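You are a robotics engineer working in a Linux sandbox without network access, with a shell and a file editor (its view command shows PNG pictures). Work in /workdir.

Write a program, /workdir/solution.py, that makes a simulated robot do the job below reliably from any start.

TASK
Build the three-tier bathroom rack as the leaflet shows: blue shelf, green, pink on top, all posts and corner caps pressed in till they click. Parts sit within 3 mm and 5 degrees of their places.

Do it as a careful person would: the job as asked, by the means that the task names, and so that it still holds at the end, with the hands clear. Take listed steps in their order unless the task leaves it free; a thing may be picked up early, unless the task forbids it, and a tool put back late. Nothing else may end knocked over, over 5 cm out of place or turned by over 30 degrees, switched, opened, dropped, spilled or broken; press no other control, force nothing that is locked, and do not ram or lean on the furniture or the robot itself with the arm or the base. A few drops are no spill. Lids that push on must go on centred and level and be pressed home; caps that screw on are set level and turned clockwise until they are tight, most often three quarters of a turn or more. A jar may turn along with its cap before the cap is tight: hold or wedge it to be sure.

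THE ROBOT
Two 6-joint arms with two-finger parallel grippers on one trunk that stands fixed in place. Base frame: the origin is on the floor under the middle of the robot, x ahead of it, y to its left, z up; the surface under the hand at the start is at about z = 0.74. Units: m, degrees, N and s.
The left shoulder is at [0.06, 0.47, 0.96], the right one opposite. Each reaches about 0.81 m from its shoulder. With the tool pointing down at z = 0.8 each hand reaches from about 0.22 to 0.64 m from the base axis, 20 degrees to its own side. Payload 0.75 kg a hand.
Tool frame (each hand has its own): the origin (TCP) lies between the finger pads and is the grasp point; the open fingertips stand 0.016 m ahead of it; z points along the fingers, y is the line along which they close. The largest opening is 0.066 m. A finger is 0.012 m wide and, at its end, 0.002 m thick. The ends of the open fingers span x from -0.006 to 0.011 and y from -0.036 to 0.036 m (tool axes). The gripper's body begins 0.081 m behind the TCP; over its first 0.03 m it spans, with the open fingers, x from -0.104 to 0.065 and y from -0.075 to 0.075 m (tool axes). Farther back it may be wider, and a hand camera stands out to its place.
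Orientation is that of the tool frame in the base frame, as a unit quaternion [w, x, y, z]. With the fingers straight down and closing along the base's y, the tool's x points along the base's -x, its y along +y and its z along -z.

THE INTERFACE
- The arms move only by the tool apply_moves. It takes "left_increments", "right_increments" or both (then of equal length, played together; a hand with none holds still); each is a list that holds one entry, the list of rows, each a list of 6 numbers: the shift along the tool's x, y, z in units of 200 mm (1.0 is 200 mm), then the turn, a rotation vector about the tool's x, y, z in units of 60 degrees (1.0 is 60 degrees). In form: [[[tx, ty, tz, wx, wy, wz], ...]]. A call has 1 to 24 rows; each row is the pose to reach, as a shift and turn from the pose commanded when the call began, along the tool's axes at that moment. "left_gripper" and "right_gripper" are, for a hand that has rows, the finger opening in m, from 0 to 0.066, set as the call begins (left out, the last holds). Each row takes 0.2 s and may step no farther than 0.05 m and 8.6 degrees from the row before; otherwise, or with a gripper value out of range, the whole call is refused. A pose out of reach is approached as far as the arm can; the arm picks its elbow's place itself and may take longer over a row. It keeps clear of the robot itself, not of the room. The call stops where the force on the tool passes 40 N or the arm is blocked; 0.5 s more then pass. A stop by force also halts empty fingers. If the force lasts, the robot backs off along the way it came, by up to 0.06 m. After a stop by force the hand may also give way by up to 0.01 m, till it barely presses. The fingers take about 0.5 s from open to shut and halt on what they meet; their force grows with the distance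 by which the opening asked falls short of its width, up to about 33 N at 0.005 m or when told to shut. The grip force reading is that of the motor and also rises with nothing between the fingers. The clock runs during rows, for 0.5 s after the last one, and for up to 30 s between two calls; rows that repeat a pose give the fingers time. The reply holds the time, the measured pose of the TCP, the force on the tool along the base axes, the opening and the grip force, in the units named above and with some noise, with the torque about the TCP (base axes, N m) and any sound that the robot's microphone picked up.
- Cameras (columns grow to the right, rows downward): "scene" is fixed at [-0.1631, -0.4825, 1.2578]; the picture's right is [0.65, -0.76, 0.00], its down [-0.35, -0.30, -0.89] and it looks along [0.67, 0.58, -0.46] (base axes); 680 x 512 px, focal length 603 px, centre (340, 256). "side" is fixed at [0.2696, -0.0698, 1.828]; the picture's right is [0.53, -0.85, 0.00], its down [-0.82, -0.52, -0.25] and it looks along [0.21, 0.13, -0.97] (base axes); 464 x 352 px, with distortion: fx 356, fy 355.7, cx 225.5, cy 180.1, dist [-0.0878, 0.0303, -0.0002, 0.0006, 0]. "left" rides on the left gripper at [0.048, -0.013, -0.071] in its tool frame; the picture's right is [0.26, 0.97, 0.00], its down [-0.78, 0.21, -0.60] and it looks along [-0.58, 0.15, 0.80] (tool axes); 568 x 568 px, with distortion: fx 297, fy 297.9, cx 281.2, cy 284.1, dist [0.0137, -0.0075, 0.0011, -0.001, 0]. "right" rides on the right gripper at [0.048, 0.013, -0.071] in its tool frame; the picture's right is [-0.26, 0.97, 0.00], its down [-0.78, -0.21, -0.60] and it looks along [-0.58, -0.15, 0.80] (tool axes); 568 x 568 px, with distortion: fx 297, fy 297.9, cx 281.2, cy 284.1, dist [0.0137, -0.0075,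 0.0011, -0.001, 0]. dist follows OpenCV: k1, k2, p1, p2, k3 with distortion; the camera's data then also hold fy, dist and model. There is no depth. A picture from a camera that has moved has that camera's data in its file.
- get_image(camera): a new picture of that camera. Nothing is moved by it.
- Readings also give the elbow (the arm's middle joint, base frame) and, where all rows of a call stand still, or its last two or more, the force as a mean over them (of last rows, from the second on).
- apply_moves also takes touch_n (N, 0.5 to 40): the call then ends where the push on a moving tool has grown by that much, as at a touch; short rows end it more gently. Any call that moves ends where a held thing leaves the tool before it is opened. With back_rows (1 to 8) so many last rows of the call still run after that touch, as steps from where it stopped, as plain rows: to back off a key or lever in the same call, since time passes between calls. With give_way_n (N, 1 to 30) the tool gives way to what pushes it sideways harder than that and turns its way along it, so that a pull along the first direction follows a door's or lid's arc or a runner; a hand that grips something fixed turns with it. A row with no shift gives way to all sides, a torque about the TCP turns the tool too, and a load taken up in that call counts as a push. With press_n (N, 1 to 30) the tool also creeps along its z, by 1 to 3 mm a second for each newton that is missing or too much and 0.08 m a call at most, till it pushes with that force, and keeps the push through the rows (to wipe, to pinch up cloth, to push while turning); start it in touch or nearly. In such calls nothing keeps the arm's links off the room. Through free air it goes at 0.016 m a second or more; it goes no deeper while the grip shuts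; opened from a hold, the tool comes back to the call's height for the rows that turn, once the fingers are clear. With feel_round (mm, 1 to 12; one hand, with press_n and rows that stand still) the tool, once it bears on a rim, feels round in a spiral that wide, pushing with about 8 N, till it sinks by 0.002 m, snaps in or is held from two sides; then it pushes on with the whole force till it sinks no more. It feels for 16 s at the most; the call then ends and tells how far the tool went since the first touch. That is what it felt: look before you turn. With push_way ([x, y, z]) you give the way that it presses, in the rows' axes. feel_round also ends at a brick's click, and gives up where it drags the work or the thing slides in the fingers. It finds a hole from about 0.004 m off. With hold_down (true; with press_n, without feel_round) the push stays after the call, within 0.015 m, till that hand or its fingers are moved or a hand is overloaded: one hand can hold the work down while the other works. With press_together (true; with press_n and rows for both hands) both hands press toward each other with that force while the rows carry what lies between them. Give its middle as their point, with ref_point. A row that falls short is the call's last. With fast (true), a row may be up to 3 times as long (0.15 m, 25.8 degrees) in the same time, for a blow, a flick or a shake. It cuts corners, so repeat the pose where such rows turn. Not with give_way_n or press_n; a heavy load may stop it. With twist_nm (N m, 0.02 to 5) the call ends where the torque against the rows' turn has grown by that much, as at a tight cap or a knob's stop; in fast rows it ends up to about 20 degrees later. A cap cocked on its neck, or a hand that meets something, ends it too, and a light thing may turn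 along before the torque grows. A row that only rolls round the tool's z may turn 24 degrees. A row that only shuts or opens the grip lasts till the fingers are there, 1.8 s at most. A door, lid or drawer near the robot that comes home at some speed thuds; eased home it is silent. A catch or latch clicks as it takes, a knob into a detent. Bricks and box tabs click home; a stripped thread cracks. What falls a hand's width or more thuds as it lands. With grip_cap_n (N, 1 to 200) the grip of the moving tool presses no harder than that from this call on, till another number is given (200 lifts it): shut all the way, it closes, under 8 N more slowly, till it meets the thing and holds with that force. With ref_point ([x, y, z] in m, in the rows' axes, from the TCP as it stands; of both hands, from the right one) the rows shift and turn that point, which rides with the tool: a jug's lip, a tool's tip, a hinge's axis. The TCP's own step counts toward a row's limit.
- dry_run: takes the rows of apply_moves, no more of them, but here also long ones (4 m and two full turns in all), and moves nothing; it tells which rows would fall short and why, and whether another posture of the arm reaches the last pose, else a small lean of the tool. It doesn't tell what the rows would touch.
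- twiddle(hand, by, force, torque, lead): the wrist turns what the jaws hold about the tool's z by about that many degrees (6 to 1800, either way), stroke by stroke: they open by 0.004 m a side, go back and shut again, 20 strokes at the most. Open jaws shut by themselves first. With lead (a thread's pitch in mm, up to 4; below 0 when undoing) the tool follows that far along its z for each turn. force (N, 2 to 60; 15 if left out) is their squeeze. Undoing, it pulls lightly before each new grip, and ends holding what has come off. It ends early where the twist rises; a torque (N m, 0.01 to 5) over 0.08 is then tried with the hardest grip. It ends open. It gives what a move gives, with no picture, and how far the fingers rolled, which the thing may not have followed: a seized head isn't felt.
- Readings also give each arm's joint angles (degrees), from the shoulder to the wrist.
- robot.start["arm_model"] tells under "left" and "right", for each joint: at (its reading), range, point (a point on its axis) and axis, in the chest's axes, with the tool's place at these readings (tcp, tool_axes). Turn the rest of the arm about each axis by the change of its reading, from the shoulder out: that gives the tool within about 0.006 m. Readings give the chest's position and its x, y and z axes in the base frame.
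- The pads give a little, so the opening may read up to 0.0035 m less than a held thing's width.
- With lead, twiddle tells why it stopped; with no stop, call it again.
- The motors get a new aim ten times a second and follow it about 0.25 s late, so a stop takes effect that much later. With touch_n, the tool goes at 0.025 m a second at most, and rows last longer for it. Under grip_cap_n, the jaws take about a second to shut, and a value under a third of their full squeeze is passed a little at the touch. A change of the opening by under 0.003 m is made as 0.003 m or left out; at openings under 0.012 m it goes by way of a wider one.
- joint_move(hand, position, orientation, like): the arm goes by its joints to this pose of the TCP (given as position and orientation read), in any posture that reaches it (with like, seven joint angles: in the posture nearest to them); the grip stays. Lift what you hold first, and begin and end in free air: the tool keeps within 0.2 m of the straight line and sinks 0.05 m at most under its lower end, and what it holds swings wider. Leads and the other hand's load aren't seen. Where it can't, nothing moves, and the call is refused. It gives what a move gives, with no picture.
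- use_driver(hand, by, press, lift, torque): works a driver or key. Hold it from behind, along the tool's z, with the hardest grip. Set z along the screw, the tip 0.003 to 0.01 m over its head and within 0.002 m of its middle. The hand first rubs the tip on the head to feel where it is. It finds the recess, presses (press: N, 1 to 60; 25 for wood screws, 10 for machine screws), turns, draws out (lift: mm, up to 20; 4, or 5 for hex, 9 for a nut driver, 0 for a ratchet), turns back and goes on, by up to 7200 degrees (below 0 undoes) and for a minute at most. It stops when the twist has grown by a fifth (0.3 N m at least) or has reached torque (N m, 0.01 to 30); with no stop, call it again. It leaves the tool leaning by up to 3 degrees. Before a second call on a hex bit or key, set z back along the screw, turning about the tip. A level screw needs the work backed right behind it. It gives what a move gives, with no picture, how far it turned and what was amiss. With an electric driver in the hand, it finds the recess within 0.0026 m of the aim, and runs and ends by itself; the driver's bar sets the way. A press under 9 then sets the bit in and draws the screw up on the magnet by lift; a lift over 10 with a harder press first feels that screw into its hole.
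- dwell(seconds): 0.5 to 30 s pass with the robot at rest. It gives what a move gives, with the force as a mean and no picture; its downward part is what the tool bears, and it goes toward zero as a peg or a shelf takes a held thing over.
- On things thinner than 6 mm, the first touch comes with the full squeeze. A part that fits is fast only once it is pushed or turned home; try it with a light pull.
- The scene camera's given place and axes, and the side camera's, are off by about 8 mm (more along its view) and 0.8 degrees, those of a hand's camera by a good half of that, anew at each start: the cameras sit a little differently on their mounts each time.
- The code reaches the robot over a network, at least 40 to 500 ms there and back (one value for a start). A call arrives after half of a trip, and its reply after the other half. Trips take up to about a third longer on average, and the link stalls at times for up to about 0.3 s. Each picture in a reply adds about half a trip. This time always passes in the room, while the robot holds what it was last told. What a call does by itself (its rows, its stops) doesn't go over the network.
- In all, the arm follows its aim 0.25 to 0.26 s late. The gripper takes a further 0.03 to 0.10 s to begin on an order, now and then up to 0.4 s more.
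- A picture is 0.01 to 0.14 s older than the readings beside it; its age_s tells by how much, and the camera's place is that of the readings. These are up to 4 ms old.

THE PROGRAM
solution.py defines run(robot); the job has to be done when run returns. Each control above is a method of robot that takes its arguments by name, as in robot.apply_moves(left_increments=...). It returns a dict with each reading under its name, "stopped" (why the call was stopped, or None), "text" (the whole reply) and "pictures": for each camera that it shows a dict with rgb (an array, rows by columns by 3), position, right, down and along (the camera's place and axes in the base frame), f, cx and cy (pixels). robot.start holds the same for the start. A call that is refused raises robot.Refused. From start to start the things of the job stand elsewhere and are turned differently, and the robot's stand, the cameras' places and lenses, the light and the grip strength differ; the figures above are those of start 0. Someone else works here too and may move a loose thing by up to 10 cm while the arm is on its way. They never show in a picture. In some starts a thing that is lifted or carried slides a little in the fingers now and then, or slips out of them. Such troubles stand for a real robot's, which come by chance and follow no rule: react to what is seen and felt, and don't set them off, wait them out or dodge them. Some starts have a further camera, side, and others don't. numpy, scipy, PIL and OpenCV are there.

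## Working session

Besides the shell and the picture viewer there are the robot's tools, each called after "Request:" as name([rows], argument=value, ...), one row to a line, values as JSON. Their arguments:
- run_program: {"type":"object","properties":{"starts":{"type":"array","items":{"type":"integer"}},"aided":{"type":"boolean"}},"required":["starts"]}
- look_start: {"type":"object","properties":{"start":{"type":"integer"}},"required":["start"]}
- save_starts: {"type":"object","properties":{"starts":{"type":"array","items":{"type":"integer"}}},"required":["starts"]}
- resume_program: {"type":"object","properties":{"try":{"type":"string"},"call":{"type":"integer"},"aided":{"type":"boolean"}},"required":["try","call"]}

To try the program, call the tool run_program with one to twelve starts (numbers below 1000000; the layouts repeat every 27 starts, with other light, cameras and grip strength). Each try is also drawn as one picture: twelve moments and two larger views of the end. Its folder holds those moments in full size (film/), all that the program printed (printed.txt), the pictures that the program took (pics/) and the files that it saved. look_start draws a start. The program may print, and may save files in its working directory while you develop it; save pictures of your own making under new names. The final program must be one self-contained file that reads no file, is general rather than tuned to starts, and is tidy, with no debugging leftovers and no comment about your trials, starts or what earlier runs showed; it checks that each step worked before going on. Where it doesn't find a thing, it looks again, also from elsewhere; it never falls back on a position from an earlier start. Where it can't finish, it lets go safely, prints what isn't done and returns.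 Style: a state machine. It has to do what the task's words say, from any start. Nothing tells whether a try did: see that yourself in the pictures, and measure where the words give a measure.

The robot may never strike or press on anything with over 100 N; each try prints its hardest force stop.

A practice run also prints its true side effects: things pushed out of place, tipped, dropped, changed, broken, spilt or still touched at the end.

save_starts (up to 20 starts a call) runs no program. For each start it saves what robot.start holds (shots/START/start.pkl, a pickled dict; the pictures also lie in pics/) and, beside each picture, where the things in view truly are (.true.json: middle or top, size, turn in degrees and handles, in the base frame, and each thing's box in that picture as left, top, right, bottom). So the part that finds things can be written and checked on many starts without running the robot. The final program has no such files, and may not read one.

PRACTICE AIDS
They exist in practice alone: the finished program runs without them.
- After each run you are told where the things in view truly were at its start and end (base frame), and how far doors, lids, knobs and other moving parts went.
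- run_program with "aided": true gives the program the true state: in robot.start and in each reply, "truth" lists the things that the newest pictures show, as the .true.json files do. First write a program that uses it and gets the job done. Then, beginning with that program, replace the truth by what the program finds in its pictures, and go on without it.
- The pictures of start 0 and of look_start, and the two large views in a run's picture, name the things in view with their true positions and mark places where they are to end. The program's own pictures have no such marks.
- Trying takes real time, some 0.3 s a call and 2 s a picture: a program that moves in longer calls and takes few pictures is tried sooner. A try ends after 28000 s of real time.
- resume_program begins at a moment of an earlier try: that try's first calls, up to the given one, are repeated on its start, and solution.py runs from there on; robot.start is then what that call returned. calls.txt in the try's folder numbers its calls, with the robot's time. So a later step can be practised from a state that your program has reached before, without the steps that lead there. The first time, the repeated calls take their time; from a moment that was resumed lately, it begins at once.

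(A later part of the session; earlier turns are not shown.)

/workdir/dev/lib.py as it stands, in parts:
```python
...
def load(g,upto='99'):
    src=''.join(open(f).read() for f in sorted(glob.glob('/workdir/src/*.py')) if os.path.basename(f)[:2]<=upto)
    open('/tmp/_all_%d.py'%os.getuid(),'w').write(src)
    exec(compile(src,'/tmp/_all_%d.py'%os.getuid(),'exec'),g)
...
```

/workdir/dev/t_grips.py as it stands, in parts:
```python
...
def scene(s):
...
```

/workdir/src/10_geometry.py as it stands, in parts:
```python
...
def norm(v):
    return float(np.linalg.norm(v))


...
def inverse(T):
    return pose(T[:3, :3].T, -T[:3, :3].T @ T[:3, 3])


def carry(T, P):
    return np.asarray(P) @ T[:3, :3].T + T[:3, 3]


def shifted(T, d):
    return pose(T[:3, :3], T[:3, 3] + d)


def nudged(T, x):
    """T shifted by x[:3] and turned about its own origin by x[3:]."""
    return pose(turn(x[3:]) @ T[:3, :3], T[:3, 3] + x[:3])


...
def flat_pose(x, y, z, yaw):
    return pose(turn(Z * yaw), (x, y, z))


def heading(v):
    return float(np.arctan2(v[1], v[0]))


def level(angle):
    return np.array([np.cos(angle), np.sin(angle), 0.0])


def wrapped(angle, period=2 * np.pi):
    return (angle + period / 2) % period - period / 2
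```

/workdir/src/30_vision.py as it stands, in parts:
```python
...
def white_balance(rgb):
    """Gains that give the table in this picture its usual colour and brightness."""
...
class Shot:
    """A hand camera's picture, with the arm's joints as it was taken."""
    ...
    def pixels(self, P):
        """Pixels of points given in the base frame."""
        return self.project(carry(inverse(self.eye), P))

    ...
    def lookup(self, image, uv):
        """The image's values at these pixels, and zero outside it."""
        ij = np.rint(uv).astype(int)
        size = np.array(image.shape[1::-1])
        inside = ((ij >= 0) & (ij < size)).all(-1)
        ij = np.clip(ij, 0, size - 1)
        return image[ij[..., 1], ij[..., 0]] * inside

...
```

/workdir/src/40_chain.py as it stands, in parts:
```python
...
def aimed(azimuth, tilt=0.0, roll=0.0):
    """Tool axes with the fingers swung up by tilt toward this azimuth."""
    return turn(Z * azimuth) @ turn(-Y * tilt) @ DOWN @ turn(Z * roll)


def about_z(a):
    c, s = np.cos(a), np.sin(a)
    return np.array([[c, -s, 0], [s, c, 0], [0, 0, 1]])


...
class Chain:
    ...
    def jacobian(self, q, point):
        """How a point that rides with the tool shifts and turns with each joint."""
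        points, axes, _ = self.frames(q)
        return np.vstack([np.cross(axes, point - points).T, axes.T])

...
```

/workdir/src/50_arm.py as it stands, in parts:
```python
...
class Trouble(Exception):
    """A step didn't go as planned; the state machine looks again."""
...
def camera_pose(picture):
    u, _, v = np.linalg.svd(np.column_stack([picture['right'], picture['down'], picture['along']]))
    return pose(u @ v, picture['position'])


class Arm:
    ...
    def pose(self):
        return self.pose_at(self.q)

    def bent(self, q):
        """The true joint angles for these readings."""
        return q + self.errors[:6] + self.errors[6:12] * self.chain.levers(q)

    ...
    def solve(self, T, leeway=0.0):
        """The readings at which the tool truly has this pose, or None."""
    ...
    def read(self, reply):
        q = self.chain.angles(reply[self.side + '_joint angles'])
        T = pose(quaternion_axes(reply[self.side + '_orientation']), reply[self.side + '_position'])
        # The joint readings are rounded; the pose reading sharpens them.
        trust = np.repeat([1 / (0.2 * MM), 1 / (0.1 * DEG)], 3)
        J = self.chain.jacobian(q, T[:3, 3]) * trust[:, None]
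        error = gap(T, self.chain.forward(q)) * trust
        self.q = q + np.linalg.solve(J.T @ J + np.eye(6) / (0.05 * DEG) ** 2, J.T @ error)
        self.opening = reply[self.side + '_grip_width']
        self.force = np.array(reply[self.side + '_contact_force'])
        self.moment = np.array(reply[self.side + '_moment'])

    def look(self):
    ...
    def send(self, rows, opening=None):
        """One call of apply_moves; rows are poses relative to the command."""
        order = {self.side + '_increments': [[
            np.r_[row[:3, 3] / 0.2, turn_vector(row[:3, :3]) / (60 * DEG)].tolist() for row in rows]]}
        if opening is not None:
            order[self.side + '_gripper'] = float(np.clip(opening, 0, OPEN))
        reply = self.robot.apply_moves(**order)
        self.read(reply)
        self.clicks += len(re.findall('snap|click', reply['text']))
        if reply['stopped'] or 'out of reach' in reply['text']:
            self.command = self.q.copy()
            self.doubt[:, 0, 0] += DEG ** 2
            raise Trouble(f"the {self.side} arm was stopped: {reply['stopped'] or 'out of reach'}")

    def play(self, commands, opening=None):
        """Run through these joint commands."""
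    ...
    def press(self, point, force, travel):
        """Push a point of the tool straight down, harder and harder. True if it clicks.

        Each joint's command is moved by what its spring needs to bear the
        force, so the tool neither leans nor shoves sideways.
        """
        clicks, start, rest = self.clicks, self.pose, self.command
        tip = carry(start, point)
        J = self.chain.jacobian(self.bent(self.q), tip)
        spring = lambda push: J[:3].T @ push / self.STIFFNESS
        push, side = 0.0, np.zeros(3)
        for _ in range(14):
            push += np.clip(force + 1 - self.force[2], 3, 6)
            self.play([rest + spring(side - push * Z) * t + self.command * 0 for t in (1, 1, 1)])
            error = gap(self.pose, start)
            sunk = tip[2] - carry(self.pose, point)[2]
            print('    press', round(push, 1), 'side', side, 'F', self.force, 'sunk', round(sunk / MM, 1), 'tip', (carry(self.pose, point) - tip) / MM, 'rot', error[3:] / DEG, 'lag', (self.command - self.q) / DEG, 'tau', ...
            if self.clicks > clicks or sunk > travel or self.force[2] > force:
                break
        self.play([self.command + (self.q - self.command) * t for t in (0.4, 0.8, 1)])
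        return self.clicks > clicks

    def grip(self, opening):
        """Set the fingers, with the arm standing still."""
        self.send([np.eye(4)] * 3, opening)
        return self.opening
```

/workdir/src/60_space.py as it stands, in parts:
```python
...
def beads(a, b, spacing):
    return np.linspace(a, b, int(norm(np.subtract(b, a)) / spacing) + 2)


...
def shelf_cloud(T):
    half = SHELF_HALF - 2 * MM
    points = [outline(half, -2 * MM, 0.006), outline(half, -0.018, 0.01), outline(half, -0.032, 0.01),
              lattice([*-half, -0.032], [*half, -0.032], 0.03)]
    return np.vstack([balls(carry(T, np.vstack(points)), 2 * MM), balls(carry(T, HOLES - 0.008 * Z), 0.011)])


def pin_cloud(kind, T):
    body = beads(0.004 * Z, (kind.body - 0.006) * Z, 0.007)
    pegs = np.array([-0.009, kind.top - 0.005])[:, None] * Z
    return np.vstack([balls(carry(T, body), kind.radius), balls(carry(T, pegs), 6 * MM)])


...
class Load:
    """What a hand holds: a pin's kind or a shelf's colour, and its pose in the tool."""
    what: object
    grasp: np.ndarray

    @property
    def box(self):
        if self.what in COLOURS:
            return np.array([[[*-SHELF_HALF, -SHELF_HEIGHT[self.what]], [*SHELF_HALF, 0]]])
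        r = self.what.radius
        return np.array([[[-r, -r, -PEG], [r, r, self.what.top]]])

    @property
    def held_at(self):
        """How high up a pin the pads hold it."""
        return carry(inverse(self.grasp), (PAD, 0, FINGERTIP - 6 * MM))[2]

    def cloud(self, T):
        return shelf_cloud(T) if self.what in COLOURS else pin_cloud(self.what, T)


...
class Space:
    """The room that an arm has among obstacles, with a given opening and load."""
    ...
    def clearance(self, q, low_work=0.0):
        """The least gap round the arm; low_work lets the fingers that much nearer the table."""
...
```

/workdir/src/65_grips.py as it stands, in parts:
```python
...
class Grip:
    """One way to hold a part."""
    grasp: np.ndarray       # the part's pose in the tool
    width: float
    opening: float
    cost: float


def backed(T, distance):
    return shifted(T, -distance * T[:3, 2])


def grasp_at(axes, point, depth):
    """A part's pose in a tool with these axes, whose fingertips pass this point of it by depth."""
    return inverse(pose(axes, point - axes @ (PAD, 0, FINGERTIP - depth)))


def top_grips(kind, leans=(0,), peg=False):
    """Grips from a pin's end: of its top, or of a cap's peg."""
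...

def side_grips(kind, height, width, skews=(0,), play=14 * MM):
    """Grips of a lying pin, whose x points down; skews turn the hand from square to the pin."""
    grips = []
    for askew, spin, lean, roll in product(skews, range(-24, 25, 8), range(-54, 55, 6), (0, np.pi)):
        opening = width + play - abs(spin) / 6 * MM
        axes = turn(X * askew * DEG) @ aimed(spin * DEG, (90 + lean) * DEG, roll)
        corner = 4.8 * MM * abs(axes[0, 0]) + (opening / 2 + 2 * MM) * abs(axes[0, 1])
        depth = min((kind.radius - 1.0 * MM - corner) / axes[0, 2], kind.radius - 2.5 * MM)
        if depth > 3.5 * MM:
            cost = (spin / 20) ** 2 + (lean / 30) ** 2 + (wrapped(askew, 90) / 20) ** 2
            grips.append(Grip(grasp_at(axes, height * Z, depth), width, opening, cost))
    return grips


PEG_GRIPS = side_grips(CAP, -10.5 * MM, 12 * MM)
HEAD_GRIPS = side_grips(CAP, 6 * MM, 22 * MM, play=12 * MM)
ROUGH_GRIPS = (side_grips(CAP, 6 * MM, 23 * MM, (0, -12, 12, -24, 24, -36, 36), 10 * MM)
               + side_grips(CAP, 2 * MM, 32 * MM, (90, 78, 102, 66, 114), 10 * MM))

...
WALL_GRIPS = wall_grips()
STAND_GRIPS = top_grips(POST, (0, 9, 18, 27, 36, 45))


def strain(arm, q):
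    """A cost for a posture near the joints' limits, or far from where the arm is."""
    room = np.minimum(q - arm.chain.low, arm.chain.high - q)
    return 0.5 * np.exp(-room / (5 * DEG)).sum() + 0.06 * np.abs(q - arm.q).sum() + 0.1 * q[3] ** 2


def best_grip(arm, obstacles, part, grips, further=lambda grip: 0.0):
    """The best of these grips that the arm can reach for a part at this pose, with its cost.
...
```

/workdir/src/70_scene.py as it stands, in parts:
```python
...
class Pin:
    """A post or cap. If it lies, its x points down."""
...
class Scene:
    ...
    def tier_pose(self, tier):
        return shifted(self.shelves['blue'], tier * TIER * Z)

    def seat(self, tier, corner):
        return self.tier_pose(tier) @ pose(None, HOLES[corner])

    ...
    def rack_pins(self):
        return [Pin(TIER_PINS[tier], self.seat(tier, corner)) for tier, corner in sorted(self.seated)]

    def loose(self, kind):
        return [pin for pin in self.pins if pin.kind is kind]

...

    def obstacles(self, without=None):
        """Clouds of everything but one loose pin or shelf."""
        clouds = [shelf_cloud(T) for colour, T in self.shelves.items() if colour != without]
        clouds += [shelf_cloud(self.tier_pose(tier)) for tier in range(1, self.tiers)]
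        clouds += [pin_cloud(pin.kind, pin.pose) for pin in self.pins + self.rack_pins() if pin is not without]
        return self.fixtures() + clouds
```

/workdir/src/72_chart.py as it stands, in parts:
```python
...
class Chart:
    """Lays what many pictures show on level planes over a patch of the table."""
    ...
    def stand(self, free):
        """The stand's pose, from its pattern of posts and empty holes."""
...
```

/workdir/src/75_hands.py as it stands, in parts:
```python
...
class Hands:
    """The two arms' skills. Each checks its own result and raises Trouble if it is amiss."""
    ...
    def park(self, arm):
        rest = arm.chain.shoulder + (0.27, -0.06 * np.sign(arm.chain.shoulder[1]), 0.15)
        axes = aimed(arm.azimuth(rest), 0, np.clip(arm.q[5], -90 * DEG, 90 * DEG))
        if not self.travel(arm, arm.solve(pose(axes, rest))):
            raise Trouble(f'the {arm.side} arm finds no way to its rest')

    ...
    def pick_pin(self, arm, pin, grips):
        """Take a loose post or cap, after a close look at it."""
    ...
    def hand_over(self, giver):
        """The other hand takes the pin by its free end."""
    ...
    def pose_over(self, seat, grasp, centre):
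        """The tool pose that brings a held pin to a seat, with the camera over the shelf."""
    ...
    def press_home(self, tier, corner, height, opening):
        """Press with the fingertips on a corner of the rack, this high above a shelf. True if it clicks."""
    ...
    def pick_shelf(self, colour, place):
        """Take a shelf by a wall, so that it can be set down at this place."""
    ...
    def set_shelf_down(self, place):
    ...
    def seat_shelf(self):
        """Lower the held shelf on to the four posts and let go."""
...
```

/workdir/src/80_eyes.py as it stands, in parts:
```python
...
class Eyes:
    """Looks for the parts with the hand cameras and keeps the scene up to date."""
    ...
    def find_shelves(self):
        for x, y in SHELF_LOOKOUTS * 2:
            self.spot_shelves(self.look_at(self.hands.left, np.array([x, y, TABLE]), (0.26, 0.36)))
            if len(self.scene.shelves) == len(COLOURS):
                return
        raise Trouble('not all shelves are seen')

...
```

Request:
run_program(starts=[15,24,5,12], aided=true)

```text
start 15: the program ran to its end; ended at 217 s after 97 calls; force stops 0; side effects: none; picture: runs/025_start15/film.png
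truly, at the start (base frame, m): blue shelf middle [0.392, 0.065, 0.761], turned -129.0 degrees; green shelf middle [0.353, 0.39, 0.757], turned -77.0 degrees; pink shelf middle [0.576, 0.423, 0.757], turned 87.0 degrees; rack post middle [0.501, -0.216, 0.795], turned 77.0 degrees; rack post middle [0.489, -0.267, 0.795], turned 77.0 degrees; rack post middle [0.477, -0.317, 0.795], turned 77.0 degrees; rack post middle [0.465, -0.368, 0.795], turned 77.0 degrees; rack post middle [0.444, -0.203, 0.795], turned 77.0 degrees; rack post middle [0.432, -0.253, 0.795], turned 77.0 degrees; rack post middle [0.42, -0.304, 0.795], turned 77.0 degrees; rack post middle [0.409, -0.355, 0.795], turned 77.0 degrees; corner cap middle [0.572, 0.047, 0.751], turned 103.0 degrees; corner cap middle [0.564, -0.167, 0.751], turned -177.0 degrees; corner cap middle [0.35, -0.173, 0.751], turned 100.0 degrees; corner cap middle [0.273, -0.271, 0.751], turned 109.0 degrees; post stand middle [0.426, -0.279, 0.751], turned -103.0 degrees
truly, at the end (base frame, m): blue shelf middle [0.392, 0.065, 0.761], turned -129.0 degrees; green shelf middle [0.353, 0.39, 0.757], turned -77.0 degrees; pink shelf middle [0.576, 0.423, 0.757], turned 87.0 degrees; rack post middle [0.501, -0.216, 0.795], turned 77.0 degrees; rack post middle [0.489, -0.267, 0.795], turned 77.0 degrees; rack post middle [0.477, -0.317, 0.795], turned 77.0 degrees; rack post middle [0.465, -0.368, 0.795], turned 77.0 degrees; rack post middle [0.444, -0.203, 0.795], turned 77.0 degrees; rack post middle [0.432, -0.253, 0.795], turned 77.0 degrees; rack post middle [0.42, -0.304, 0.795], turned 77.0 degrees; rack post middle [0.409, -0.355, 0.795], turned 77.0 degrees; corner cap middle [0.572, 0.047, 0.751], turned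 103.0 degrees; corner cap middle [0.564, -0.167, 0.751], turned -177.0 degrees; corner cap middle [0.35, -0.173, 0.751], turned 100.0 degrees; corner cap middle [0.273, -0.271, 0.751], turned 109.0 degrees; post stand middle [0.426, -0.279, 0.751], turned -103.0 degrees
shelves 5
left 11 0.6065035095252269 [-0.07 -0.36  0.16  1.08 -2.23  2.53  0.    0.61  0.35 -0.17 -0.15  0.    2.35  0.74  3.16 -0.1   0.37  0.05  0.    0.    0.99]
right 11 0.4308144630424341 [-1.21 -0.09 -0.14  3.51  0.07  0.01  0.   -0.07 -0.31  0.21 -0.38  0.    1.59  1.7  -2.36 -0.2  -0.03 -0.    0.03 -1.46  1.12]
sd [[0.16 0.19 0.19 0.03 0.1  0.49 0.02 0.26 0.52 0.64 0.6  0.02 0.28 0.53 0.62 0.05 0.04 0.49 1.5  1.18 0.97]
 [0.15 0.27 0.28 0.04 0.08 0.51 0.02 0.28 0.65 0.65 0.63 0.02 0.38 0.55 0.82 0.05 0.06 0.49 1.5  1.18 0.93]]
cal 61 133.8
    stand score 0.84166574
    standing 0.72 0.97 4
    standing 0.62 0.95 3
    standing 0.06 0.45 3
    standing 0.66 0.97 4
    standing 0.5 0.95 3
    standing 0.04 0.28 4
    standing 0.75 0.97 4
    standing 0.68 0.97 4
    standing 0.01 0.1 4
    standing 0.89 0.96 4
    standing 0.89 0.96 4
    standing 0.02 0.07 4
    lying cap [ 0.57 -0.17  0.75] 0.79 0.87 3
    lying cap [ 0.27 -0.27  0.75] 0.77 0.95 3
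    lying cap [ 0.35 -0.17  0.75] 0.74 0.93 3
    lying cap [0.58 0.04 0.75] 0.65 0.89 3
    lying cap [0.78 0.2  0.75] 0.5 0.41 1
survey True 16 97 216.4 front 0.20000000000000007 wall 0.640000000000001 border -0.5154330908260325 leaflet 0.6220000000000004

start 24: the program ran to its end; ended at 226 s after 98 calls; force stops 0; side effects: none; picture: runs/025_start24/film.png
truly, at the start (base frame, m): blue shelf middle [0.474, 0.181, 0.761], turned -174.0 degrees; green shelf middle [0.358, 0.394, 0.757], turned -93.0 degrees; pink shelf middle [0.552, 0.52, 0.757], turned -70.0 degrees; rack post middle [0.554, -0.094, 0.795], turned 77.0 degrees; rack post middle [0.543, -0.145, 0.795], turned 77.0 degrees; rack post middle [0.531, -0.195, 0.795], turned 77.0 degrees; rack post middle [0.52, -0.246, 0.795], turned 77.0 degrees; rack post middle [0.497, -0.081, 0.795], turned 77.0 degrees; rack post middle [0.486, -0.132, 0.795], turned 77.0 degrees; rack post middle [0.475, -0.183, 0.795], turned 77.0 degrees; rack post middle [0.463, -0.233, 0.795], turned 77.0 degrees; corner cap middle [0.646, 0.033, 0.751], turned 38.0 degrees; corner cap middle [0.618, -0.191, 0.751], turned 175.0 degrees; corner cap middle [0.301, -0.013, 0.751], turned -10.0 degrees; corner cap middle [0.439, -0.322, 0.751], turned -59.0 degrees; post stand middle [0.48, -0.157, 0.751], turned -103.0 degrees
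truly, at the end (base frame, m): blue shelf middle [0.474, 0.181, 0.761], turned -174.0 degrees; green shelf middle [0.358, 0.394, 0.757], turned -93.0 degrees; pink shelf middle [0.552, 0.52, 0.757], turned -70.0 degrees; rack post middle [0.554, -0.094, 0.795], turned 77.0 degrees; rack post middle [0.543, -0.145, 0.795], turned 77.0 degrees; rack post middle [0.531, -0.195, 0.795], turned 77.0 degrees; rack post middle [0.52, -0.246, 0.795], turned 77.0 degrees; rack post middle [0.497, -0.081, 0.795], turned 77.0 degrees; rack post middle [0.486, -0.132, 0.795], turned 77.0 degrees; rack post middle [0.475, -0.183, 0.795], turned 77.0 degrees; rack post middle [0.463, -0.233, 0.795], turned 77.0 degrees; corner cap middle [0.646, 0.033, 0.751], turned 38.0 degrees; corner cap middle [0.618, -0.191, 0.751], turned 175.0 degrees; corner cap middle [0.301, -0.013, 0.751], turned -10.0 degrees; corner cap middle [0.439, -0.322, 0.751], turned -59.0 degrees; post stand middle [0.48, -0.157, 0.751], turned -103.0 degrees
shelves 3
left 11 0.32222309469824073 [-0.08 -0.13  0.35  2.68 -0.43  3.46  0.    0.19 -0.79 -0.3  -0.3  -0.    4.71 -3.23  0.23  0.12 -0.28  0.12  0.    0.    0.45]
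right 11 0.4086930889100056 [ 0.73  0.25  0.28 -2.82 -1.15  1.04  0.   -0.04  0.14  0.6   0.39 -0.    2.81  6.64 -7.15 -0.25  0.26 -0.04 -0.01  3.04  2.51]
sd [[0.15 0.22 0.21 0.03 0.06 0.49 0.02 0.27 0.47 0.55 0.57 0.02 0.3  0.51 0.51 0.04 0.04 0.49 1.5  1.14 0.75]
 [0.14 0.24 0.27 0.03 0.05 0.49 0.02 0.23 0.61 0.54 0.59 0.02 0.34 0.5  0.75 0.03 0.04 0.49 1.5  1.14 0.89]]
cal 61 148.4
    stand score 0.8027325
    standing 0.86 0.96 4
    standing 0.83 0.91 4
    standing 0.0 0.0 4
    standing 0.87 0.96 4
    standing 0.69 0.83 4
    standing 0.0 0.0 4
    standing 0.84 0.97 4
    standing 0.75 0.91 4
    standing 0.0 0.0 4
    standing 0.85 0.96 4
    standing 0.85 0.96 4
    standing 0.0 0.0 4
    lying cap [ 0.62 -0.19  0.75] 0.79 0.89 3
    lying cap [ 0.44 -0.32  0.75] 0.78 0.88 3
    lying cap [ 0.3  -0.01  0.75] 0.77 0.88 3
    lying cap [0.65 0.03 0.75] 0.7 0.99 3
survey True 16 98 226.3 front 0.2500000000000001 wall 0.6900000000000011 border -0.4427839809510159 leaflet 0.7140000000000005

start 5: the program ran to its end; ended at 245 s after 106 calls; force stops 0; side effects: none; picture: runs/025_start5/film.png
truly, at the start (base frame, m): blue shelf middle [0.392, 0.234, 0.761], turned 122.0 degrees; green shelf middle [0.605, 0.294, 0.757], turned 97.0 degrees; pink shelf middle [0.494, 0.596, 0.757], turned -34.0 degrees; rack post middle [0.494, -0.029, 0.795], turned 95.0 degrees; rack post middle [0.498, -0.081, 0.795], turned 95.0 degrees; rack post middle [0.503, -0.133, 0.795], turned 95.0 degrees; rack post middle [0.507, -0.185, 0.795], turned 95.0 degrees; rack post middle [0.436, -0.034, 0.795], turned 95.0 degrees; rack post middle [0.44, -0.086, 0.795], turned 95.0 degrees; rack post middle [0.445, -0.137, 0.795], turned 95.0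 degrees; rack post middle [0.449, -0.189, 0.795], turned 95.0 degrees; corner cap middle [0.289, 0.068, 0.751], turned 176.0 degrees; corner cap middle [0.583, -0.112, 0.751], turned -3.0 degrees; corner cap middle [0.545, -0.258, 0.751], turned 152.0 degrees; corner cap middle [0.396, 0.04, 0.751], turned 60.0 degrees; post stand middle [0.443, -0.112, 0.751], turned -85.0 degrees
truly, at the end (base frame, m): blue shelf middle [0.392, 0.234, 0.761], turned 122.0 degrees; green shelf middle [0.605, 0.294, 0.757], turned 97.0 degrees; pink shelf middle [0.494, 0.596, 0.757], turned -34.0 degrees; rack post middle [0.494, -0.029, 0.795], turned 95.0 degrees; rack post middle [0.498, -0.081, 0.795], turned 95.0 degrees; rack post middle [0.503, -0.133, 0.795], turned 95.0 degrees; rack post middle [0.507, -0.185, 0.795], turned 95.0 degrees; rack post middle [0.436, -0.034, 0.795], turned 95.0 degrees; rack post middle [0.44, -0.086, 0.795], turned 95.0 degrees; rack post middle [0.445, -0.137, 0.795], turned 95.0 degrees; rack post middle [0.449, -0.189, 0.795], turned 95.0 degrees; corner cap middle [0.289, 0.068, 0.751], turned 176.0 degrees; corner cap middle [0.583, -0.112, 0.751], turned -3.0 degrees; corner cap middle [0.545, -0.258, 0.751], turned 152.0 degrees; corner cap middle [0.396, 0.04, 0.751], turned 60.0 degrees; short divider middle [0.485, -0.545, 0.783], turned -90.0 degrees
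shelves 5
left 11 0.42867022632319296 [  0.04  -0.59   0.51  -1.77  -0.81  -3.39   0.     0.51  -0.11   0.14  -0.37  -0.   -12.53   0.95  13.     0.25   0.31  -0.06  -0.     0.     0.27]
right 11 0.4193997603843975 [-0.29  0.04 -0.25  1.87 -0.6   2.35  0.   -0.18 -0.45  0.02 -0.33 -0.    6.33  0.56 -4.69 -0.34 -0.08  0.09 -0.01 -1.38 -0.06]
sd [[0.15 0.24 0.22 0.03 0.08 0.49 0.02 0.29 0.51 0.6  0.6  0.02 0.27 0.41 0.59 0.05 0.04 0.49 1.5  1.16 0.83]
 [0.14 0.25 0.25 0.03 0.06 0.49 0.02 0.25 0.57 0.55 0.57 0.02 0.33 0.54 0.75 0.04 0.04 0.49 1.5  1.16 0.93]]
cal 70 170.8
    stand score 0.83543676
    standing 0.95 0.96 4
    standing 0.95 0.95 3
    standing 0.0 0.0 4
    standing 0.89 0.96 4
    standing 0.89 0.96 4
    standing 0.0 0.0 4
    standing 0.83 0.96 4
    standing 0.82 0.96 4
    standing 0.0 0.0 4
    standing 0.86 0.96 4
    standing 0.85 0.97 4
    standing 0.0 0.0 4
    lying cap [ 0.55 -0.25  0.75] 0.81 0.96 3
    lying cap [0.4  0.04 0.75] 0.81 0.9 3
    lying cap [ 0.59 -0.11  0.75] 0.81 0.93 3
    lying cap [0.29 0.07 0.75] 0.81 0.89 3
    lying cap [ 0.55 -0.52  0.75] 0.61 0.51 1
    lying cap [ 0.58 -0.45  0.75] 0.46 0.36 2
    lying cap [ 0.59 -0.54  0.75] 0.46 0.57 1
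survey True 16 106 244.4 front 0.2500000000000001 wall 0.7900000000000011 border -0.3753117345467494 leaflet 0.7360000000000005

start 12: the program ran to its end; ended at 268 s after 111 calls; force stops 0; side effects: none; picture: runs/025_start12/film.png
truly, at the start (base frame, m): blue shelf middle [0.42, 0.302, 0.761], turned 74.0 degrees; green shelf middle [0.361, 0.581, 0.757], turned -84.0 degrees; pink shelf middle [0.596, 0.657, 0.757], turned 20.0 degrees; rack post middle [0.506, 0.067, 0.795], turned 87.0 degrees; rack post middle [0.503, 0.015, 0.795], turned 87.0 degrees; rack post middle [0.5, -0.037, 0.795], turned 87.0 degrees; rack post middle [0.497, -0.089, 0.795], turned 87.0 degrees; rack post middle [0.448, 0.07, 0.795], turned 87.0 degrees; rack post middle [0.445, 0.018, 0.795], turned 87.0 degrees; rack post middle [0.442, -0.034, 0.795], turned 87.0 degrees; rack post middle [0.439, -0.086, 0.795], turned 87.0 degrees; corner cap middle [0.577, 0.361, 0.751], turned -126.0 degrees; corner cap middle [0.567, 0.269, 0.751], turned 127.0 degrees; corner cap middle [0.62, -0.069, 0.751], turned 5.0 degrees; corner cap middle [0.307, -0.051, 0.751], turned 104.0 degrees; post stand middle [0.443, -0.008, 0.751], turned -93.0 degrees
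truly, at the end (base frame, m): blue shelf middle [0.42, 0.302, 0.761], turned 74.0 degrees; green shelf middle [0.361, 0.581, 0.757], turned -84.0 degrees; pink shelf middle [0.596, 0.657, 0.757], turned 20.0 degrees; rack post middle [0.506, 0.067, 0.795], turned 87.0 degrees; rack post middle [0.503, 0.015, 0.795], turned 87.0 degrees; rack post middle [0.5, -0.037, 0.795], turned 87.0 degrees; rack post middle [0.497, -0.089, 0.795], turned 87.0 degrees; rack post middle [0.448, 0.07, 0.795], turned 87.0 degrees; rack post middle [0.445, 0.018, 0.795], turned 87.0 degrees; rack post middle [0.442, -0.034, 0.795], turned 87.0 degrees; rack post middle [0.439, -0.086, 0.795], turned 87.0 degrees; corner cap middle [0.577, 0.361, 0.751], turned -126.0 degrees; corner cap middle [0.567, 0.269, 0.751], turned 127.0 degrees; corner cap middle [0.62, -0.069, 0.751], turned 5.0 degrees; corner cap middle [0.307, -0.051, 0.751], turned 104.0 degrees; short divider middle [0.485, -0.445, 0.783], turned -90.0 degrees
shelves 8
left 11 0.43997221264660313 [-0.28 -0.12 -0.06 -3.24 -1.1  -2.74  0.    0.37  0.09  0.16 -0.19  0.   -5.33 -0.15  1.03  0.04 -0.41 -0.05 -0.    0.    1.  ]
right 12 0.40407805257389356 [-0.94 -0.45  0.34  2.9  -1.16 -0.16  0.    0.21  0.09 -0.18 -0.02  0.    1.18  1.1  -4.58  0.26 -0.44 -0.02 -0.   -1.83  1.03]
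sd [[0.16 0.22 0.2  0.04 0.09 0.49 0.02 0.29 0.53 0.61 0.64 0.02 0.33 0.48 0.64 0.05 0.05 0.49 1.5  1.17 0.78]
 [0.14 0.33 0.3  0.05 0.07 0.5  0.02 0.32 0.64 0.63 0.62 0.02 0.3  0.48 0.96 0.03 0.04 0.49 1.5  1.17 1.08]]
cal 76 193.5
    stand score 0.8537779
    standing 0.91 0.95 3
    standing 0.88 0.96 4
    standing 0.0 0.0 3
    standing 0.85 0.96 4
    standing 0.92 0.96 4
    standing 0.0 0.0 2
    standing 0.88 0.97 4
    standing 0.91 0.97 4
    standing 0.0 0.0 2
    standing 0.88 0.97 4
    standing 0.92 0.97 4
    standing 0.0 0.01 2
    lying cap [ 0.31 -0.05  0.75] 0.83 0.91 3
    lying cap [0.57 0.27 0.75] 0.81 0.98 3
    lying cap [0.58 0.36 0.75] 0.76 0.93 3
    lying cap [ 0.62 -0.07  0.75] 0.71 0.92 3
survey True 16 111 268.0 front 0.2520000000000001 wall 0.8860000000000012 border -0.23204982997489246 leaflet 0.6600000000000005
```

```bash
cd /workdir; cat > dev/mkscenes.py <<'EOF'
# rough rooms for offline planner tests: from the scene camera, corrected with the true shelves
from t_grips import *
from scipy.optimize import least_squares
out={}
for s in range(27):
    st=pickle.load(open(f'/workdir/shots/{s}/start.pkl','rb'));p=st['pictures']['scene'];shv,stand,pins=scene(s)
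    sh=Shot.__new__(Shot);sh.rgb=np.float32(p['rgb'])*white_balance(p['rgb']);sh.eye=camera_pose(p);sh.focal=np.array([p['f'],p.get('fy',p['f'])]);sh.centre=np.array([p['cx'],p['cy']]);sh.dist=np.array(p.get('dist',np.zeros(5)));sh.free=np.ones(sh.rgb.shape[:2],bool)
    import json
    j=json.load(open(glob.glob(f'/workdir/shots/{s}/pics/*scene.true.json')[0]));j=j if isinstance(j,list) else j.get('things',j)
    obs=[(t['centre'],t['box']) for t in j if 'box' in t and ('cap' in t['name'] or t['name']=='rack post')]
    obs+=[(t['centre'],t['box']) for t in j if 'box' in t and 'shelf' in t['name']]*3
    e0=sh.eye.copy()
    def res(x):
        sh.eye=nudged(e0,np.r_[0,0,0,x]);return np.concatenate([sh.pixels(np.array(c))-[(b[0]+b[2])/2,(b[1]+b[3])/2] for c,b in obs])
    r=least_squares(res,np.zeros(3),loss='cauchy',f_scale=2,x_scale=.01);res(r.x)
    c=Chart([sh],(.14,-.56),(.86,1.1));uv=sh.pixels(c.cells+TABLE*Z);w=sh.lookup(sh.woodness,uv)>.5;g=sh.lookup(sh.greyness,uv)>.7
    wall=c.ys[w.sum(0)>25].max();wall=round((wall-.69)/.05)*.05+.69
    g&=(c.cells[...,0]>.58)&(c.cells[...,1]<wall-.05)
    g=cv2.morphologyEx(np.uint8(g),cv2.MORPH_OPEN,np.ones((1,40),np.uint8))[:,np.abs(c.ys-wall+.55)<.15]
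    lx=c.xs[g.any(1)].min() if g.any() else .7
    front=min(.25,min(T[0,3] for k,T in pins)-.03);front=.2 if front<.25 else .25
    out[s]=(front,wall,lx);print(s,np.round(out[s],2),end='; ')
pickle.dump(out,open('v/rooms.pkl','wb'))
EOF
python3 dev/mkscenes.py
```

```text
0 [0.25 0.74 0.74]; 1 [0.25 0.74 0.69]; 2 [0.25 0.69 0.59]; 3 [0.25 0.79 0.68]; 4 [0.25 0.94 0.71]; 5 [0.25 0.79 0.72]; 6 [0.25 0.69 0.73]; 7 [0.2  0.79 0.71]; 8 [0.25 0.84 0.64]; 9 [0.25 0.74 0.65]; 10 [0.25 0.79 0.73]; 11 [0.25 0.79 0.69]; 12 [0.25 0.89 0.66]; 13 [0.25 0.79 0.67]; 14 [0.25 0.69 0.69]; 15 [0.2  0.64 0.62]; 16 [0.25 0.74 0.6 ]; 17 [0.25 0.64 0.58]; 18 [0.25 0.84 0.65]; 19 [0.25 0.69 0.78]; 20 [0.25 0.79 0.63]; 21 [0.25 0.79 0.66]; 22 [0.25 0.69 0.58]; 23 [0.25 0.69 0.64]; 24 [0.25 0.69 0.59]; 25 [0.25 0.69 0.67]; 26 [0.25 0.69 0.73]; 
```

```bash
cd /workdir; cat > src/85_plans.py <<'EOF'
# ---------------------------------------------------------------- planning

EASY, FAIR = 3.2, 4.4       # grips that cost more than this are avoided, and more than that not tried


def flat_gap(T, half, cloud):
    """How far a cloud keeps off a rectangle, seen from above."""
    P = carry(inverse(T), cloud[:, :3])[:, :2]
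    return (np.linalg.norm(np.maximum(np.abs(P) - half, 0), axis=1) - cloud[:, 3]).min(initial=1)


def rack_cloud(site, tiers=len(COLOURS)):
    """The rack with so many shelves, and the pins in them."""
    shelves = [shifted(site, tier * TIER * Z) for tier in range(tiers)]
    return np.vstack([shelf_cloud(T) for T in shelves] + [
        pin_cloud(kind, T @ pose(None, hole)) for kind, T in zip(TIER_PINS, shelves) for hole in HOLES])


def reach(arm, points):
    """How far out from the shoulder these points lie."""
    return np.linalg.norm((points - arm.chain.shoulder)[..., :2], axis=-1)


class Planner:
    """Chooses where to build, which part to take next, and how to get at awkward caps."""

    def __init__(self, hands):
        self.hands, self.scene = hands, hands.scene
        self.left, self.right = hands.left, hands.right
        self.random = np.random.default_rng(0)
        self.site = None

    # The place for the rack

    def site_cost(self, site, fixtures, others):
        """A rough cost of building here, or None."""
        radii = reach(self.left, carry(site, HOLES))
        edge = carry(site, HOLES)[:, 0].min() - self.scene.front
        if radii.max() > 0.55 or radii.min() < 0.21 or edge < 0.022:
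            return None
        cost = np.exp((radii - 0.545) / 0.02).sum() + np.exp((0.22 - radii) / 0.02).sum() + np.exp((0.02 - edge) / 0.015)
        for cloud, least in ((fixtures, 0.02), (others, 0.008)):
            room = flat_gap(site, SHELF_HALF, cloud)
            if room < least:
                return None
            cost += 2 * np.exp((least - room) / 0.02)
        cost += sum(1.5 * np.exp(min(0.025 - self.pin_gap(site, pin), 0) / 0.03) for pin in self.scene.pins)
        return cost + 2 * norm(site[:3, 3] - self.scene.shelves['blue'][:3, 3])

    @staticmethod
    def pin_gap(site, pin):
        return flat_gap(site, SHELF_HALF, pin_cloud(pin.kind, pin.pose))

    def in_the_way(self, site):
        return [pin for pin in self.scene.pins if self.pin_gap(site, pin) < 0.02]

    def can_build(self, site):
        """Whether the left hand reaches every corner there, and can bring the other shelves."""
        hands, scene = self.hands, self.scene
        for tier, hole in product(range(len(COLOURS)), HOLES):
            shelf = shifted(site, tier * TIER * Z)
            if hands.pose_over(shelf @ pose(None, hole), READY_GRASP, shelf[:3, 3], scene.fixtures()) is None:
                return False
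        for tier in (1, 2):
            around = scene.fixtures() + [rack_cloud(site, tier)] + [
                shelf_cloud(scene.shelves[colour]) for colour in COLOURS[tier + 1:]]
            place = shifted(site, tier * TIER * Z)
            if hands.shelf_grip(scene.shelves[COLOURS[tier]], place, around, scene.fixtures()) is None:
                return False
        return True

    def choose_site(self):
        """Settle where the rack is to stand. True if the blue shelf is there already."""
        scene, here = self.scene, self.scene.shelves['blue']
        fixtures = np.vstack(scene.fixtures())
        others = np.vstack([shelf_cloud(scene.shelves[colour]) for colour in COLOURS[1:]])
        if reach(self.left, carry(here, HOLES)).max() < 0.55 and self.can_build(here):
            self.site = here
            return True
        sites = [flat_pose(x, y, here[2, 3], yaw * DEG) for x, y, yaw in product(
            np.arange(scene.front + 0.085, 0.56, 0.015), np.arange(0, scene.wall - 0.1, 0.015), range(0, 180, 10))]
        costs = [(self.site_cost(site, fixtures, others), site) for site in sites]
        for cost, site in sorted((option for option in costs if option[0] is not None), key=lambda o: o[0])[:150:3]:
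            blocking = self.in_the_way(site)
            beside = scene.obstacles('blue', *blocking)
            if self.can_build(site) and self.hands.shelf_grip(here, site, beside, beside) is not None and all(
                    self.best_way(pin, self.any_ways(pin))[0] < FAIR for pin in blocking):
                print('   site', round(cost, 2), site[:2, 3], heading(site[:3, 0]) / DEG, len(blocking))
                self.site = site
                return False
        raise Trouble('there is no place to build the rack')

    # Getting hold of pins

    def direct_ways(self, pin):
        """The arms and grips from which a pin can be passed on and fitted, with a cost for each."""
        if pin.kind is CAP:
            return [(self.right, PEG_GRIPS, 0), (self.left, HEAD_GRIPS, 0.5)]
        if pin.upright:
            return [(self.right, STAND_GRIPS, 0), (self.left, READY_GRIPS, -0.5), (self.left, STAND_GRIPS, 1.5)]
        return [(self.right, LYING_POST_GRIPS, 0), (self.left, LYING_POST_GRIPS, 0.5)]

    def any_ways(self, pin):
        if pin.kind is POST:
            return self.direct_ways(pin)
        return [(arm, ROUGH_GRIPS, 0) for arm in (self.right, self.left)]

    def best_way(self, pin, ways, obstacles=None):
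        """Cost, pin, arm and grips of the best of these ways."""
        obstacles = self.scene.obstacles(pin) if obstacles is None else obstacles
        return min(((best_grip(arm, obstacles, pin.pose, grips)[0] + extra, pin, arm, grips)
                    for arm, grips, extra in ways), key=lambda way: way[0])

    def cost_at_the_end(self, pin, ways):
        """What taking a cap will cost once the whole rack stands."""
        return self.best_way(pin, ways, self.scene.fixtures() + [rack_cloud(self.site)])[0]

    def next_pin(self, kind, ways):
        """The pin of this kind that is easiest to take, with the arm and grips; or None."""
        options = [self.best_way(pin, ways(pin)) for pin in self.scene.loose(kind)]
        cost, *way = min(options, key=lambda way: way[0], default=(np.inf,))
        return way if cost < np.inf else None

    def pin_to_move(self):
        """A pin that is in the rack's way or will be hard to get at, and can be moved now; or None."""
        blocking = [] if self.site is self.scene.shelves['blue'] else self.in_the_way(self.site)
        for pin in blocking + self.scene.loose(CAP):
            if pin in blocking or self.cost_at_the_end(pin, self.direct_ways(pin)) > EASY:
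                cost, *way = self.best_way(pin, self.any_ways(pin))
                if cost < FAIR:
                    return way
        return None

    def resting_place(self, arm):
        """A free place for the held pin, from which it can best be taken again."""
        scene, load = self.scene, arm.load
        around = scene.obstacles() + [rack_cloud(self.site, 1)]
        cloud, space, options = np.vstack(around), Space(arm, scene.obstacles(), arm.opening + 0.012), []
        for _ in range(6000):
            x, y, yaw = self.random.uniform((scene.front + 0.045, scene.border + 0.08, -np.pi), (0.68, scene.wall, np.pi))
            pin = Pin(load.what, pose(about_z(yaw) @ load.rest[:3, :3], (x, y, 0)))
            pin.pose[2, 3] = TABLE - np.vstack(pin.pieces)[:, 2].min()
            tool = pin.pose @ inverse(load.grasp)
            way = [arm.solve(T) for T in (tool, shifted(tool, 0.03 * Z), backed(tool, 0.045))]
            if any(q is None for q in way):
                continue
            room = flat_gap(pose(None, pin.middle), 0, cloud) - (pin.kind.top + PEG) / 2
            if room > 0.015 and min(space.clearance(q, 0.02) for q in way) > 0:
                far = min(reach(self.right, pin.middle), reach(self.left, pin.middle) + 0.06)
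                options.append((strain(arm, way[0]) + 2 * np.exp(-room / 0.025) + np.exp((far - 0.62) / 0.04), pin))
        options = [(cost + min(self.cost_at_the_end(pin, self.direct_ways(pin)), 6), pin)
                   for cost, pin in sorted(options, key=lambda option: option[0])[:16]]
        if not options:
            raise Trouble(f'there is no place to put the {load.what.name} down')
        print('   rest', [(round(c, 1), p.pose[:2, 3]) for c, p in sorted(options, key=lambda option: option[0])[:2]])
        return min(options, key=lambda option: option[0])[1].pose

    # Caps that lie too far out

    def stroke(self, cap, arms):
        """The arm, and the tool's first and last pose, for wiping a cap nearer with a held post; or None."""
        def farness(point):
            return min(reach(self.right, point), reach(self.left, point) + 0.03 + 0.1 * (self.scene.tiers - 1))

        obstacles, options = self.scene.obstacles(cap), []
        cloud = np.vstack(obstacles)
        for arm in arms:
            load = arm.load or Load(POST, READY_GRASP)
            space, tip = Space(arm, obstacles, 2 * POST.radius, load), carry(load.grasp, -PEG * Z)
            for _ in range(2500):
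                swerve, tilt, roll = self.random.uniform((-45, 55, -160), (45, 70, 160)) * DEG
                azimuth, length = arm.azimuth(cap.middle) + swerve, self.random.uniform(0.04, 0.11)
                way = level(azimuth + self.random.choice((-1, 1)) * np.pi / 2)
                goal, axes = cap.middle + length * way, aimed(azimuth, tilt, roll)
                first = pose(axes, cap.middle + 0.016 * level(azimuth) - 0.034 * way - axes @ tip)
                last = shifted(first, (length + 0.017) * way)
                path = [arm.solve(shifted(T, lift * Z)) for T in (first, last) for lift in (0, 0.04)]
                if farness(goal) > farness(cap.middle) - 0.025 or any(q is None for q in path):
                    continue
                rooms = [flat_gap(pose(None, point), 0, cloud) for point in beads(cap.middle, goal, 0.02)[1:]]
                if min(rooms) > 0.018 and np.ptp(path, axis=0).max() < 50 * DEG and min(
                        space.clearance(q, 0.02) for q in path + [(path[0] + path[2]) / 2]) > 3 * MM:
                    cost = 20 * max(farness(goal), 0.62) + 2 * np.exp(-rooms[-1] / 0.03) + strain(arm, path[0])
                    options.append((cost + (arm.load is None) + (70 * DEG - tilt) * 2, arm, first, last))
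        return min(options, key=lambda option: option[0])[1:] if options else None

    def cap_to_rake(self):
        """A cap that no hand will be able to take, and the arm that can wipe it nearer now; or None."""
        for cap in self.scene.loose(CAP):
            if self.cost_at_the_end(cap, self.direct_ways(cap)[:1] + self.any_ways(cap)) > FAIR and self.best_way(
                    cap, self.any_ways(cap))[0] > FAIR:
                stroke = self.stroke(cap, (self.left, self.right))
                if stroke is not None:
                    return cap, stroke[0]
        return None


EOF
cat > src/90_job.py <<'EOF'
# ------------------------------------------------------- the state machine

MOST_STEPS = 400
MOST_SETBACKS = 14
MOST_DETOURS = 14       # caps moved or raked


class Job:
    """Each state does one step and returns the next state."""

    def __init__(self, robot):
        self.hands = Hands(robot)
        self.scene, self.left, self.right = self.hands.scene, self.hands.left, self.hands.right
        self.eyes, self.planner = Eyes(self.hands), Planner(self.hands)
        self.setbacks = self.detours = 0

    def run(self):
        state = self.calibrate
        for _ in range(MOST_STEPS):
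            try:
                STATE(self, state)
                state = state()
            except Trouble as trouble:
                print(f'{state.__name__}: {trouble}')
                self.setbacks += 1
                state = self.recover
            if state is None:
                return
            if self.setbacks > MOST_SETBACKS:
                break
        self.give_up()

    @property
    def tier(self):
        """The tier that is getting its pins."""
        return self.scene.tiers - 1

    def corners_not_in(self, done):
        return [corner for corner in range(len(HOLES)) if (self.tier, corner) not in done]

    # Finding out

    def calibrate(self):
        self.hands.park(self.right)
        self.eyes.find_shelves()
        self.eyes.calibrate()
        return self.survey

    def survey(self):
        self.eyes.survey()
        return self.choose_site

    def choose_site(self):
        if self.scene.tiers == 1 and not self.planner.choose_site():
            return self.clear_site
        return self.decide

    def decide(self):
        self.planner.site = self.scene.shelves['blue']
        if self.hands.holder is not None:
            return self.pass_pin
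        if self.corners_not_in(self.scene.clicked) != self.corners_not_in(self.scene.seated):
            return self.press_pin
        if self.move_pin():
            return self.decide
        if self.corners_not_in(self.scene.seated):
            return self.fetch_pin
        return self.add_shelf if self.scene.tiers < len(COLOURS) else self.inspect

    # Making room

    def move_pin(self, way=None):
        """Put one awkward pin in a better place. False if there is none to move."""
        way = way or (self.detours < MOST_DETOURS and self.planner.pin_to_move())
        if way:
            pin, arm, grips = way
            self.detours += 1
            self.hands.pick_pin(arm, pin, grips)
            self.eyes.find_again(self.hands.set_pin_down(arm, self.planner.resting_place(arm)))
        return bool(way)

    def clear_site(self):
        if self.left.load is not None:
            self.hands.hand_over(self.left)
        if not self.planner.in_the_way(self.planner.site):
            return self.place_base
        if self.right.load is not None:
            self.hands.set_pin_down(self.right, self.planner.resting_place(self.right))
            return self.survey
        if not self.move_pin():
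            raise Trouble('the place for the rack cannot be cleared')
        return self.clear_site

    def place_base(self):
        self.hands.pick_shelf('blue', self.planner.site)
        self.hands.set_shelf_down(self.planner.site)
        return self.decide

    def rake(self, cap, arm):
        self.detours += 1
        if arm.load is None:
            self.hands.hand_over(self.hands.holder)
        stroke = self.planner.stroke(cap, [arm])
        if stroke is not None:
            self.hands.wipe(cap, *stroke)
            self.eyes.find_again(cap)

    # Building

    def fetch_pin(self):
        kind = TIER_PINS[self.tier]
        way = self.planner.next_pin(kind, self.planner.direct_ways)
        if way is not None:
            pin, arm, grips = way
            self.hands.pick_pin(arm, pin, grips)
            return self.pass_pin
        way = self.planner.next_pin(kind, self.planner.any_ways)
        if way is None:
            raise Trouble(f'no {kind.name} is within reach')
        self.move_pin(way)
        return self.decide

    def pass_pin(self):
        holder = self.hands.holder
        stranded = holder.load.what is POST and holder.load.in_line and self.detours < MOST_DETOURS and (
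            self.planner.cap_to_rake())
        if stranded:
            self.rake(*stranded)
        elif holder is self.left and holder.load.in_line:
            return self.seat_pin
        else:
            self.hands.hand_over(holder)
        return self.pass_pin

    def seat_pin(self):
        self.hands.seat_pin(self.tier, self.corners_not_in(self.scene.seated)[0])
        return self.decide

    def press_pin(self):
        _, corner = min(self.scene.seated - self.scene.clicked)
        self.hands.press_home(self.tier, corner)
        return self.decide

    def add_shelf(self):
        self.hands.pick_shelf(COLOURS[self.scene.tiers], self.scene.tier_pose(self.scene.tiers))
        self.hands.seat_shelf()
        return self.decide

    def inspect(self):
        self.eyes.inspect()
        for arm in (self.left, self.right):
            self.hands.park(arm)
        print('The rack is built.')

    # When something is amiss

    def recover(self):
        for arm in (self.left, self.right):
            self.hands.get_clear(arm)
        holder = self.hands.holder
        if holder is not None and holder.load.what in COLOURS:
            self.hands.set_shelf_down(holder.load.rest)
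        elif holder is not None and holder.load.rough:
            self.hands.set_pin_down(holder, self.planner.resting_place(holder))
        return self.survey if self.right.calibrated else self.calibrate

    def give_up(self):
        for arm, step in product((self.left, self.right), (self.hands.get_clear, self.put_away, self.hands.park)):
            try:
                step(arm)
            except Trouble as trouble:
                print(f'give_up: {trouble}')
        scene = self.scene
        print(f'Not finished: {scene.tiers} of {len(COLOURS)} shelves are in place, and {len(scene.clicked)} '
              f'of {len(HOLES) * len(TIER_PINS)} posts and caps are pressed in.')

    def put_away(self, arm):
        if arm.load is not None and arm.load.what in COLOURS:
            self.hands.set_shelf_down(arm.load.rest)
        elif arm.load is not None:
            self.hands.set_pin_down(arm, self.planner.resting_place(arm))


def run(robot):
    Job(robot).run()
EOF
python3 - <<'EOF'
def sub(p,*pairs):
    s=open(p).read()
    for a,b in pairs:
        assert a in s,(p,a);s=s.replace(a,b)
    open(p,'w').write(s)
sub('/workdir/src/70_scene.py',
('''    def obstacles(self, without=None):
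        """Clouds of everything but one loose pin or shelf."""
        clouds = [shelf_cloud(T) for colour, T in self.shelves.items() if colour != without]''','''    def obstacles(self, *without):
        """Clouds of everything but some loose pins or shelves."""
        clouds = [shelf_cloud(T) for colour, T in self.shelves.items() if colour not in without]'''),
("if pin is not without]","if pin not in without]"),
("""        return [Pin(TIER_PINS[tier], self.seat(tier, corner)) for tier, corner in sorted(self.seated)]""",
"""        standing = sorted(self.seated) if 'blue' in self.shelves else []
        return [Pin(TIER_PINS[tier], self.seat(tier, corner)) for tier, corner in standing]"""))
sub('/workdir/src/60_space.py',
('''    """What a hand holds: a pin's kind or a shelf's colour, and its pose in the tool."""
    what: object
    grasp: np.ndarray
''','''    """What a hand holds."""
    what: object                # a pin's kind or a shelf's colour
    grasp: np.ndarray           # its pose in the tool
    rest: np.ndarray = None     # a pose in which it can be let go
    rough: bool = False         # held so that it can only be put down again

    @property
    def in_line(self):
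        """Whether a pin points along the fingers, peg first."""
        return self.grasp[2, 2] < -np.cos(8 * DEG)
'''))
sub('/workdir/src/65_grips.py',
("""    opening: float
    cost: float
""","""    opening: float
    cost: float
    slew: float = None      # for a rough grip, how far the part turns as the fingers shut
"""),
('''def side_grips(kind, height, width, skews=(0,), play=14 * MM):
    """Grips of a lying pin, whose x points down; skews turn the hand from square to the pin."""
    grips = []
    for askew, spin, lean, roll in product(skews, range(-24, 25, 8), range(-54, 55, 6), (0, np.pi)):''','''def side_grips(kind, height, width, play=14 * MM, skews=None):
    """Grips of a lying pin, whose x points down. Skews turn the hand from square to it, for rough grips."""
    grips = []
    for askew, spin, lean, roll in product(skews or (0,), range(-24, 25, 8), range(-54, 55, 6), (0, np.pi)):'''),
("""            cost = (spin / 20) ** 2 + (lean / 30) ** 2 + (wrapped(askew, 90) / 20) ** 2
            grips.append(Grip(grasp_at(axes, height * Z, depth), width, opening, cost))""","""            slew = wrapped(askew, 90)
            cost = (spin / 20) ** 2 + (lean / 30) ** 2 + (slew / 20) ** 2
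            grips.append(Grip(grasp_at(axes, height * Z, depth), width, opening, cost, skews and slew * DEG))"""),
("""HEAD_GRIPS = side_grips(CAP, 6 * MM, 22 * MM, play=12 * MM)
ROUGH_GRIPS = (side_grips(CAP, 6 * MM, 23 * MM, (0, -12, 12, -24, 24, -36, 36), 10 * MM)
               + side_grips(CAP, 2 * MM, 32 * MM, (90, 78, 102, 66, 114), 10 * MM))""","""HEAD_GRIPS = side_grips(CAP, 6 * MM, 22 * MM, 12 * MM)
ROUGH_GRIPS = (side_grips(CAP, 6 * MM, 23 * MM, 10 * MM, (0, -12, 12, -24, 24, -36, 36))
               + side_grips(CAP, 2 * MM, 32 * MM, 10 * MM, (90, 78, 102, 66, 114)))
LYING_POST_GRIPS = side_grips(POST, 20 * MM, 18 * MM) + side_grips(POST, 46 * MM, 18 * MM)"""),
("""STAND_GRIPS = top_grips(POST, (0, 9, 18, 27, 36, 45))""","""STAND_GRIPS = top_grips(POST, (0, 9, 18, 27, 36, 45))
READY_GRIPS = top_grips(POST)
READY_GRASP = READY_GRIPS[0].grasp"""))
s=open('/workdir/src/50_arm.py').read()
i=s.index("        clicks, start, rest = self.clicks");j=s.index("    def grip(self, opening)")
s=s[:i]+'''        clicks, tip, rest = self.clicks, carry(self.pose, point), self.command
        spring = -self.chain.jacobian(self.bent(self.q), tip)[2] / self.STIFFNESS
        push = 0.0
        for _ in range(14):
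            push += np.clip(force + 1 - self.force[2], 3, 6)
            self.play([rest + push * spring] * 3)
            sunk = tip[2] - carry(self.pose, point)[2]
            LOG_('    press', round(push, 1), 'F', self.force, 'sunk', round(sunk / MM, 1), 'tip', (carry(self.pose, point) - tip) / MM, self.clicks - clicks)
            if self.clicks > clicks or sunk > travel or self.force[2] > force:
                break
        self.play([self.command + (self.q - self.command) * t for t in (0.4, 0.8, 1)])
        return self.clicks > clicks

'''+s[j:].rstrip('\n')+'\n\n\n'
s=s.replace("        self.moment = np.array(reply[self.side + '_moment'])\n","")
s=s.replace("        reply = self.robot.apply_moves(**order)\n","""        try:
            reply = self.robot.apply_moves(**order)
        except self.robot.Refused as refusal:
            raise Trouble(f'a move of the {self.side} arm was refused: {refusal}') from refusal
""")
open('/workdir/src/50_arm.py','w').write(s)
EOF
```

```text
(no output)
```

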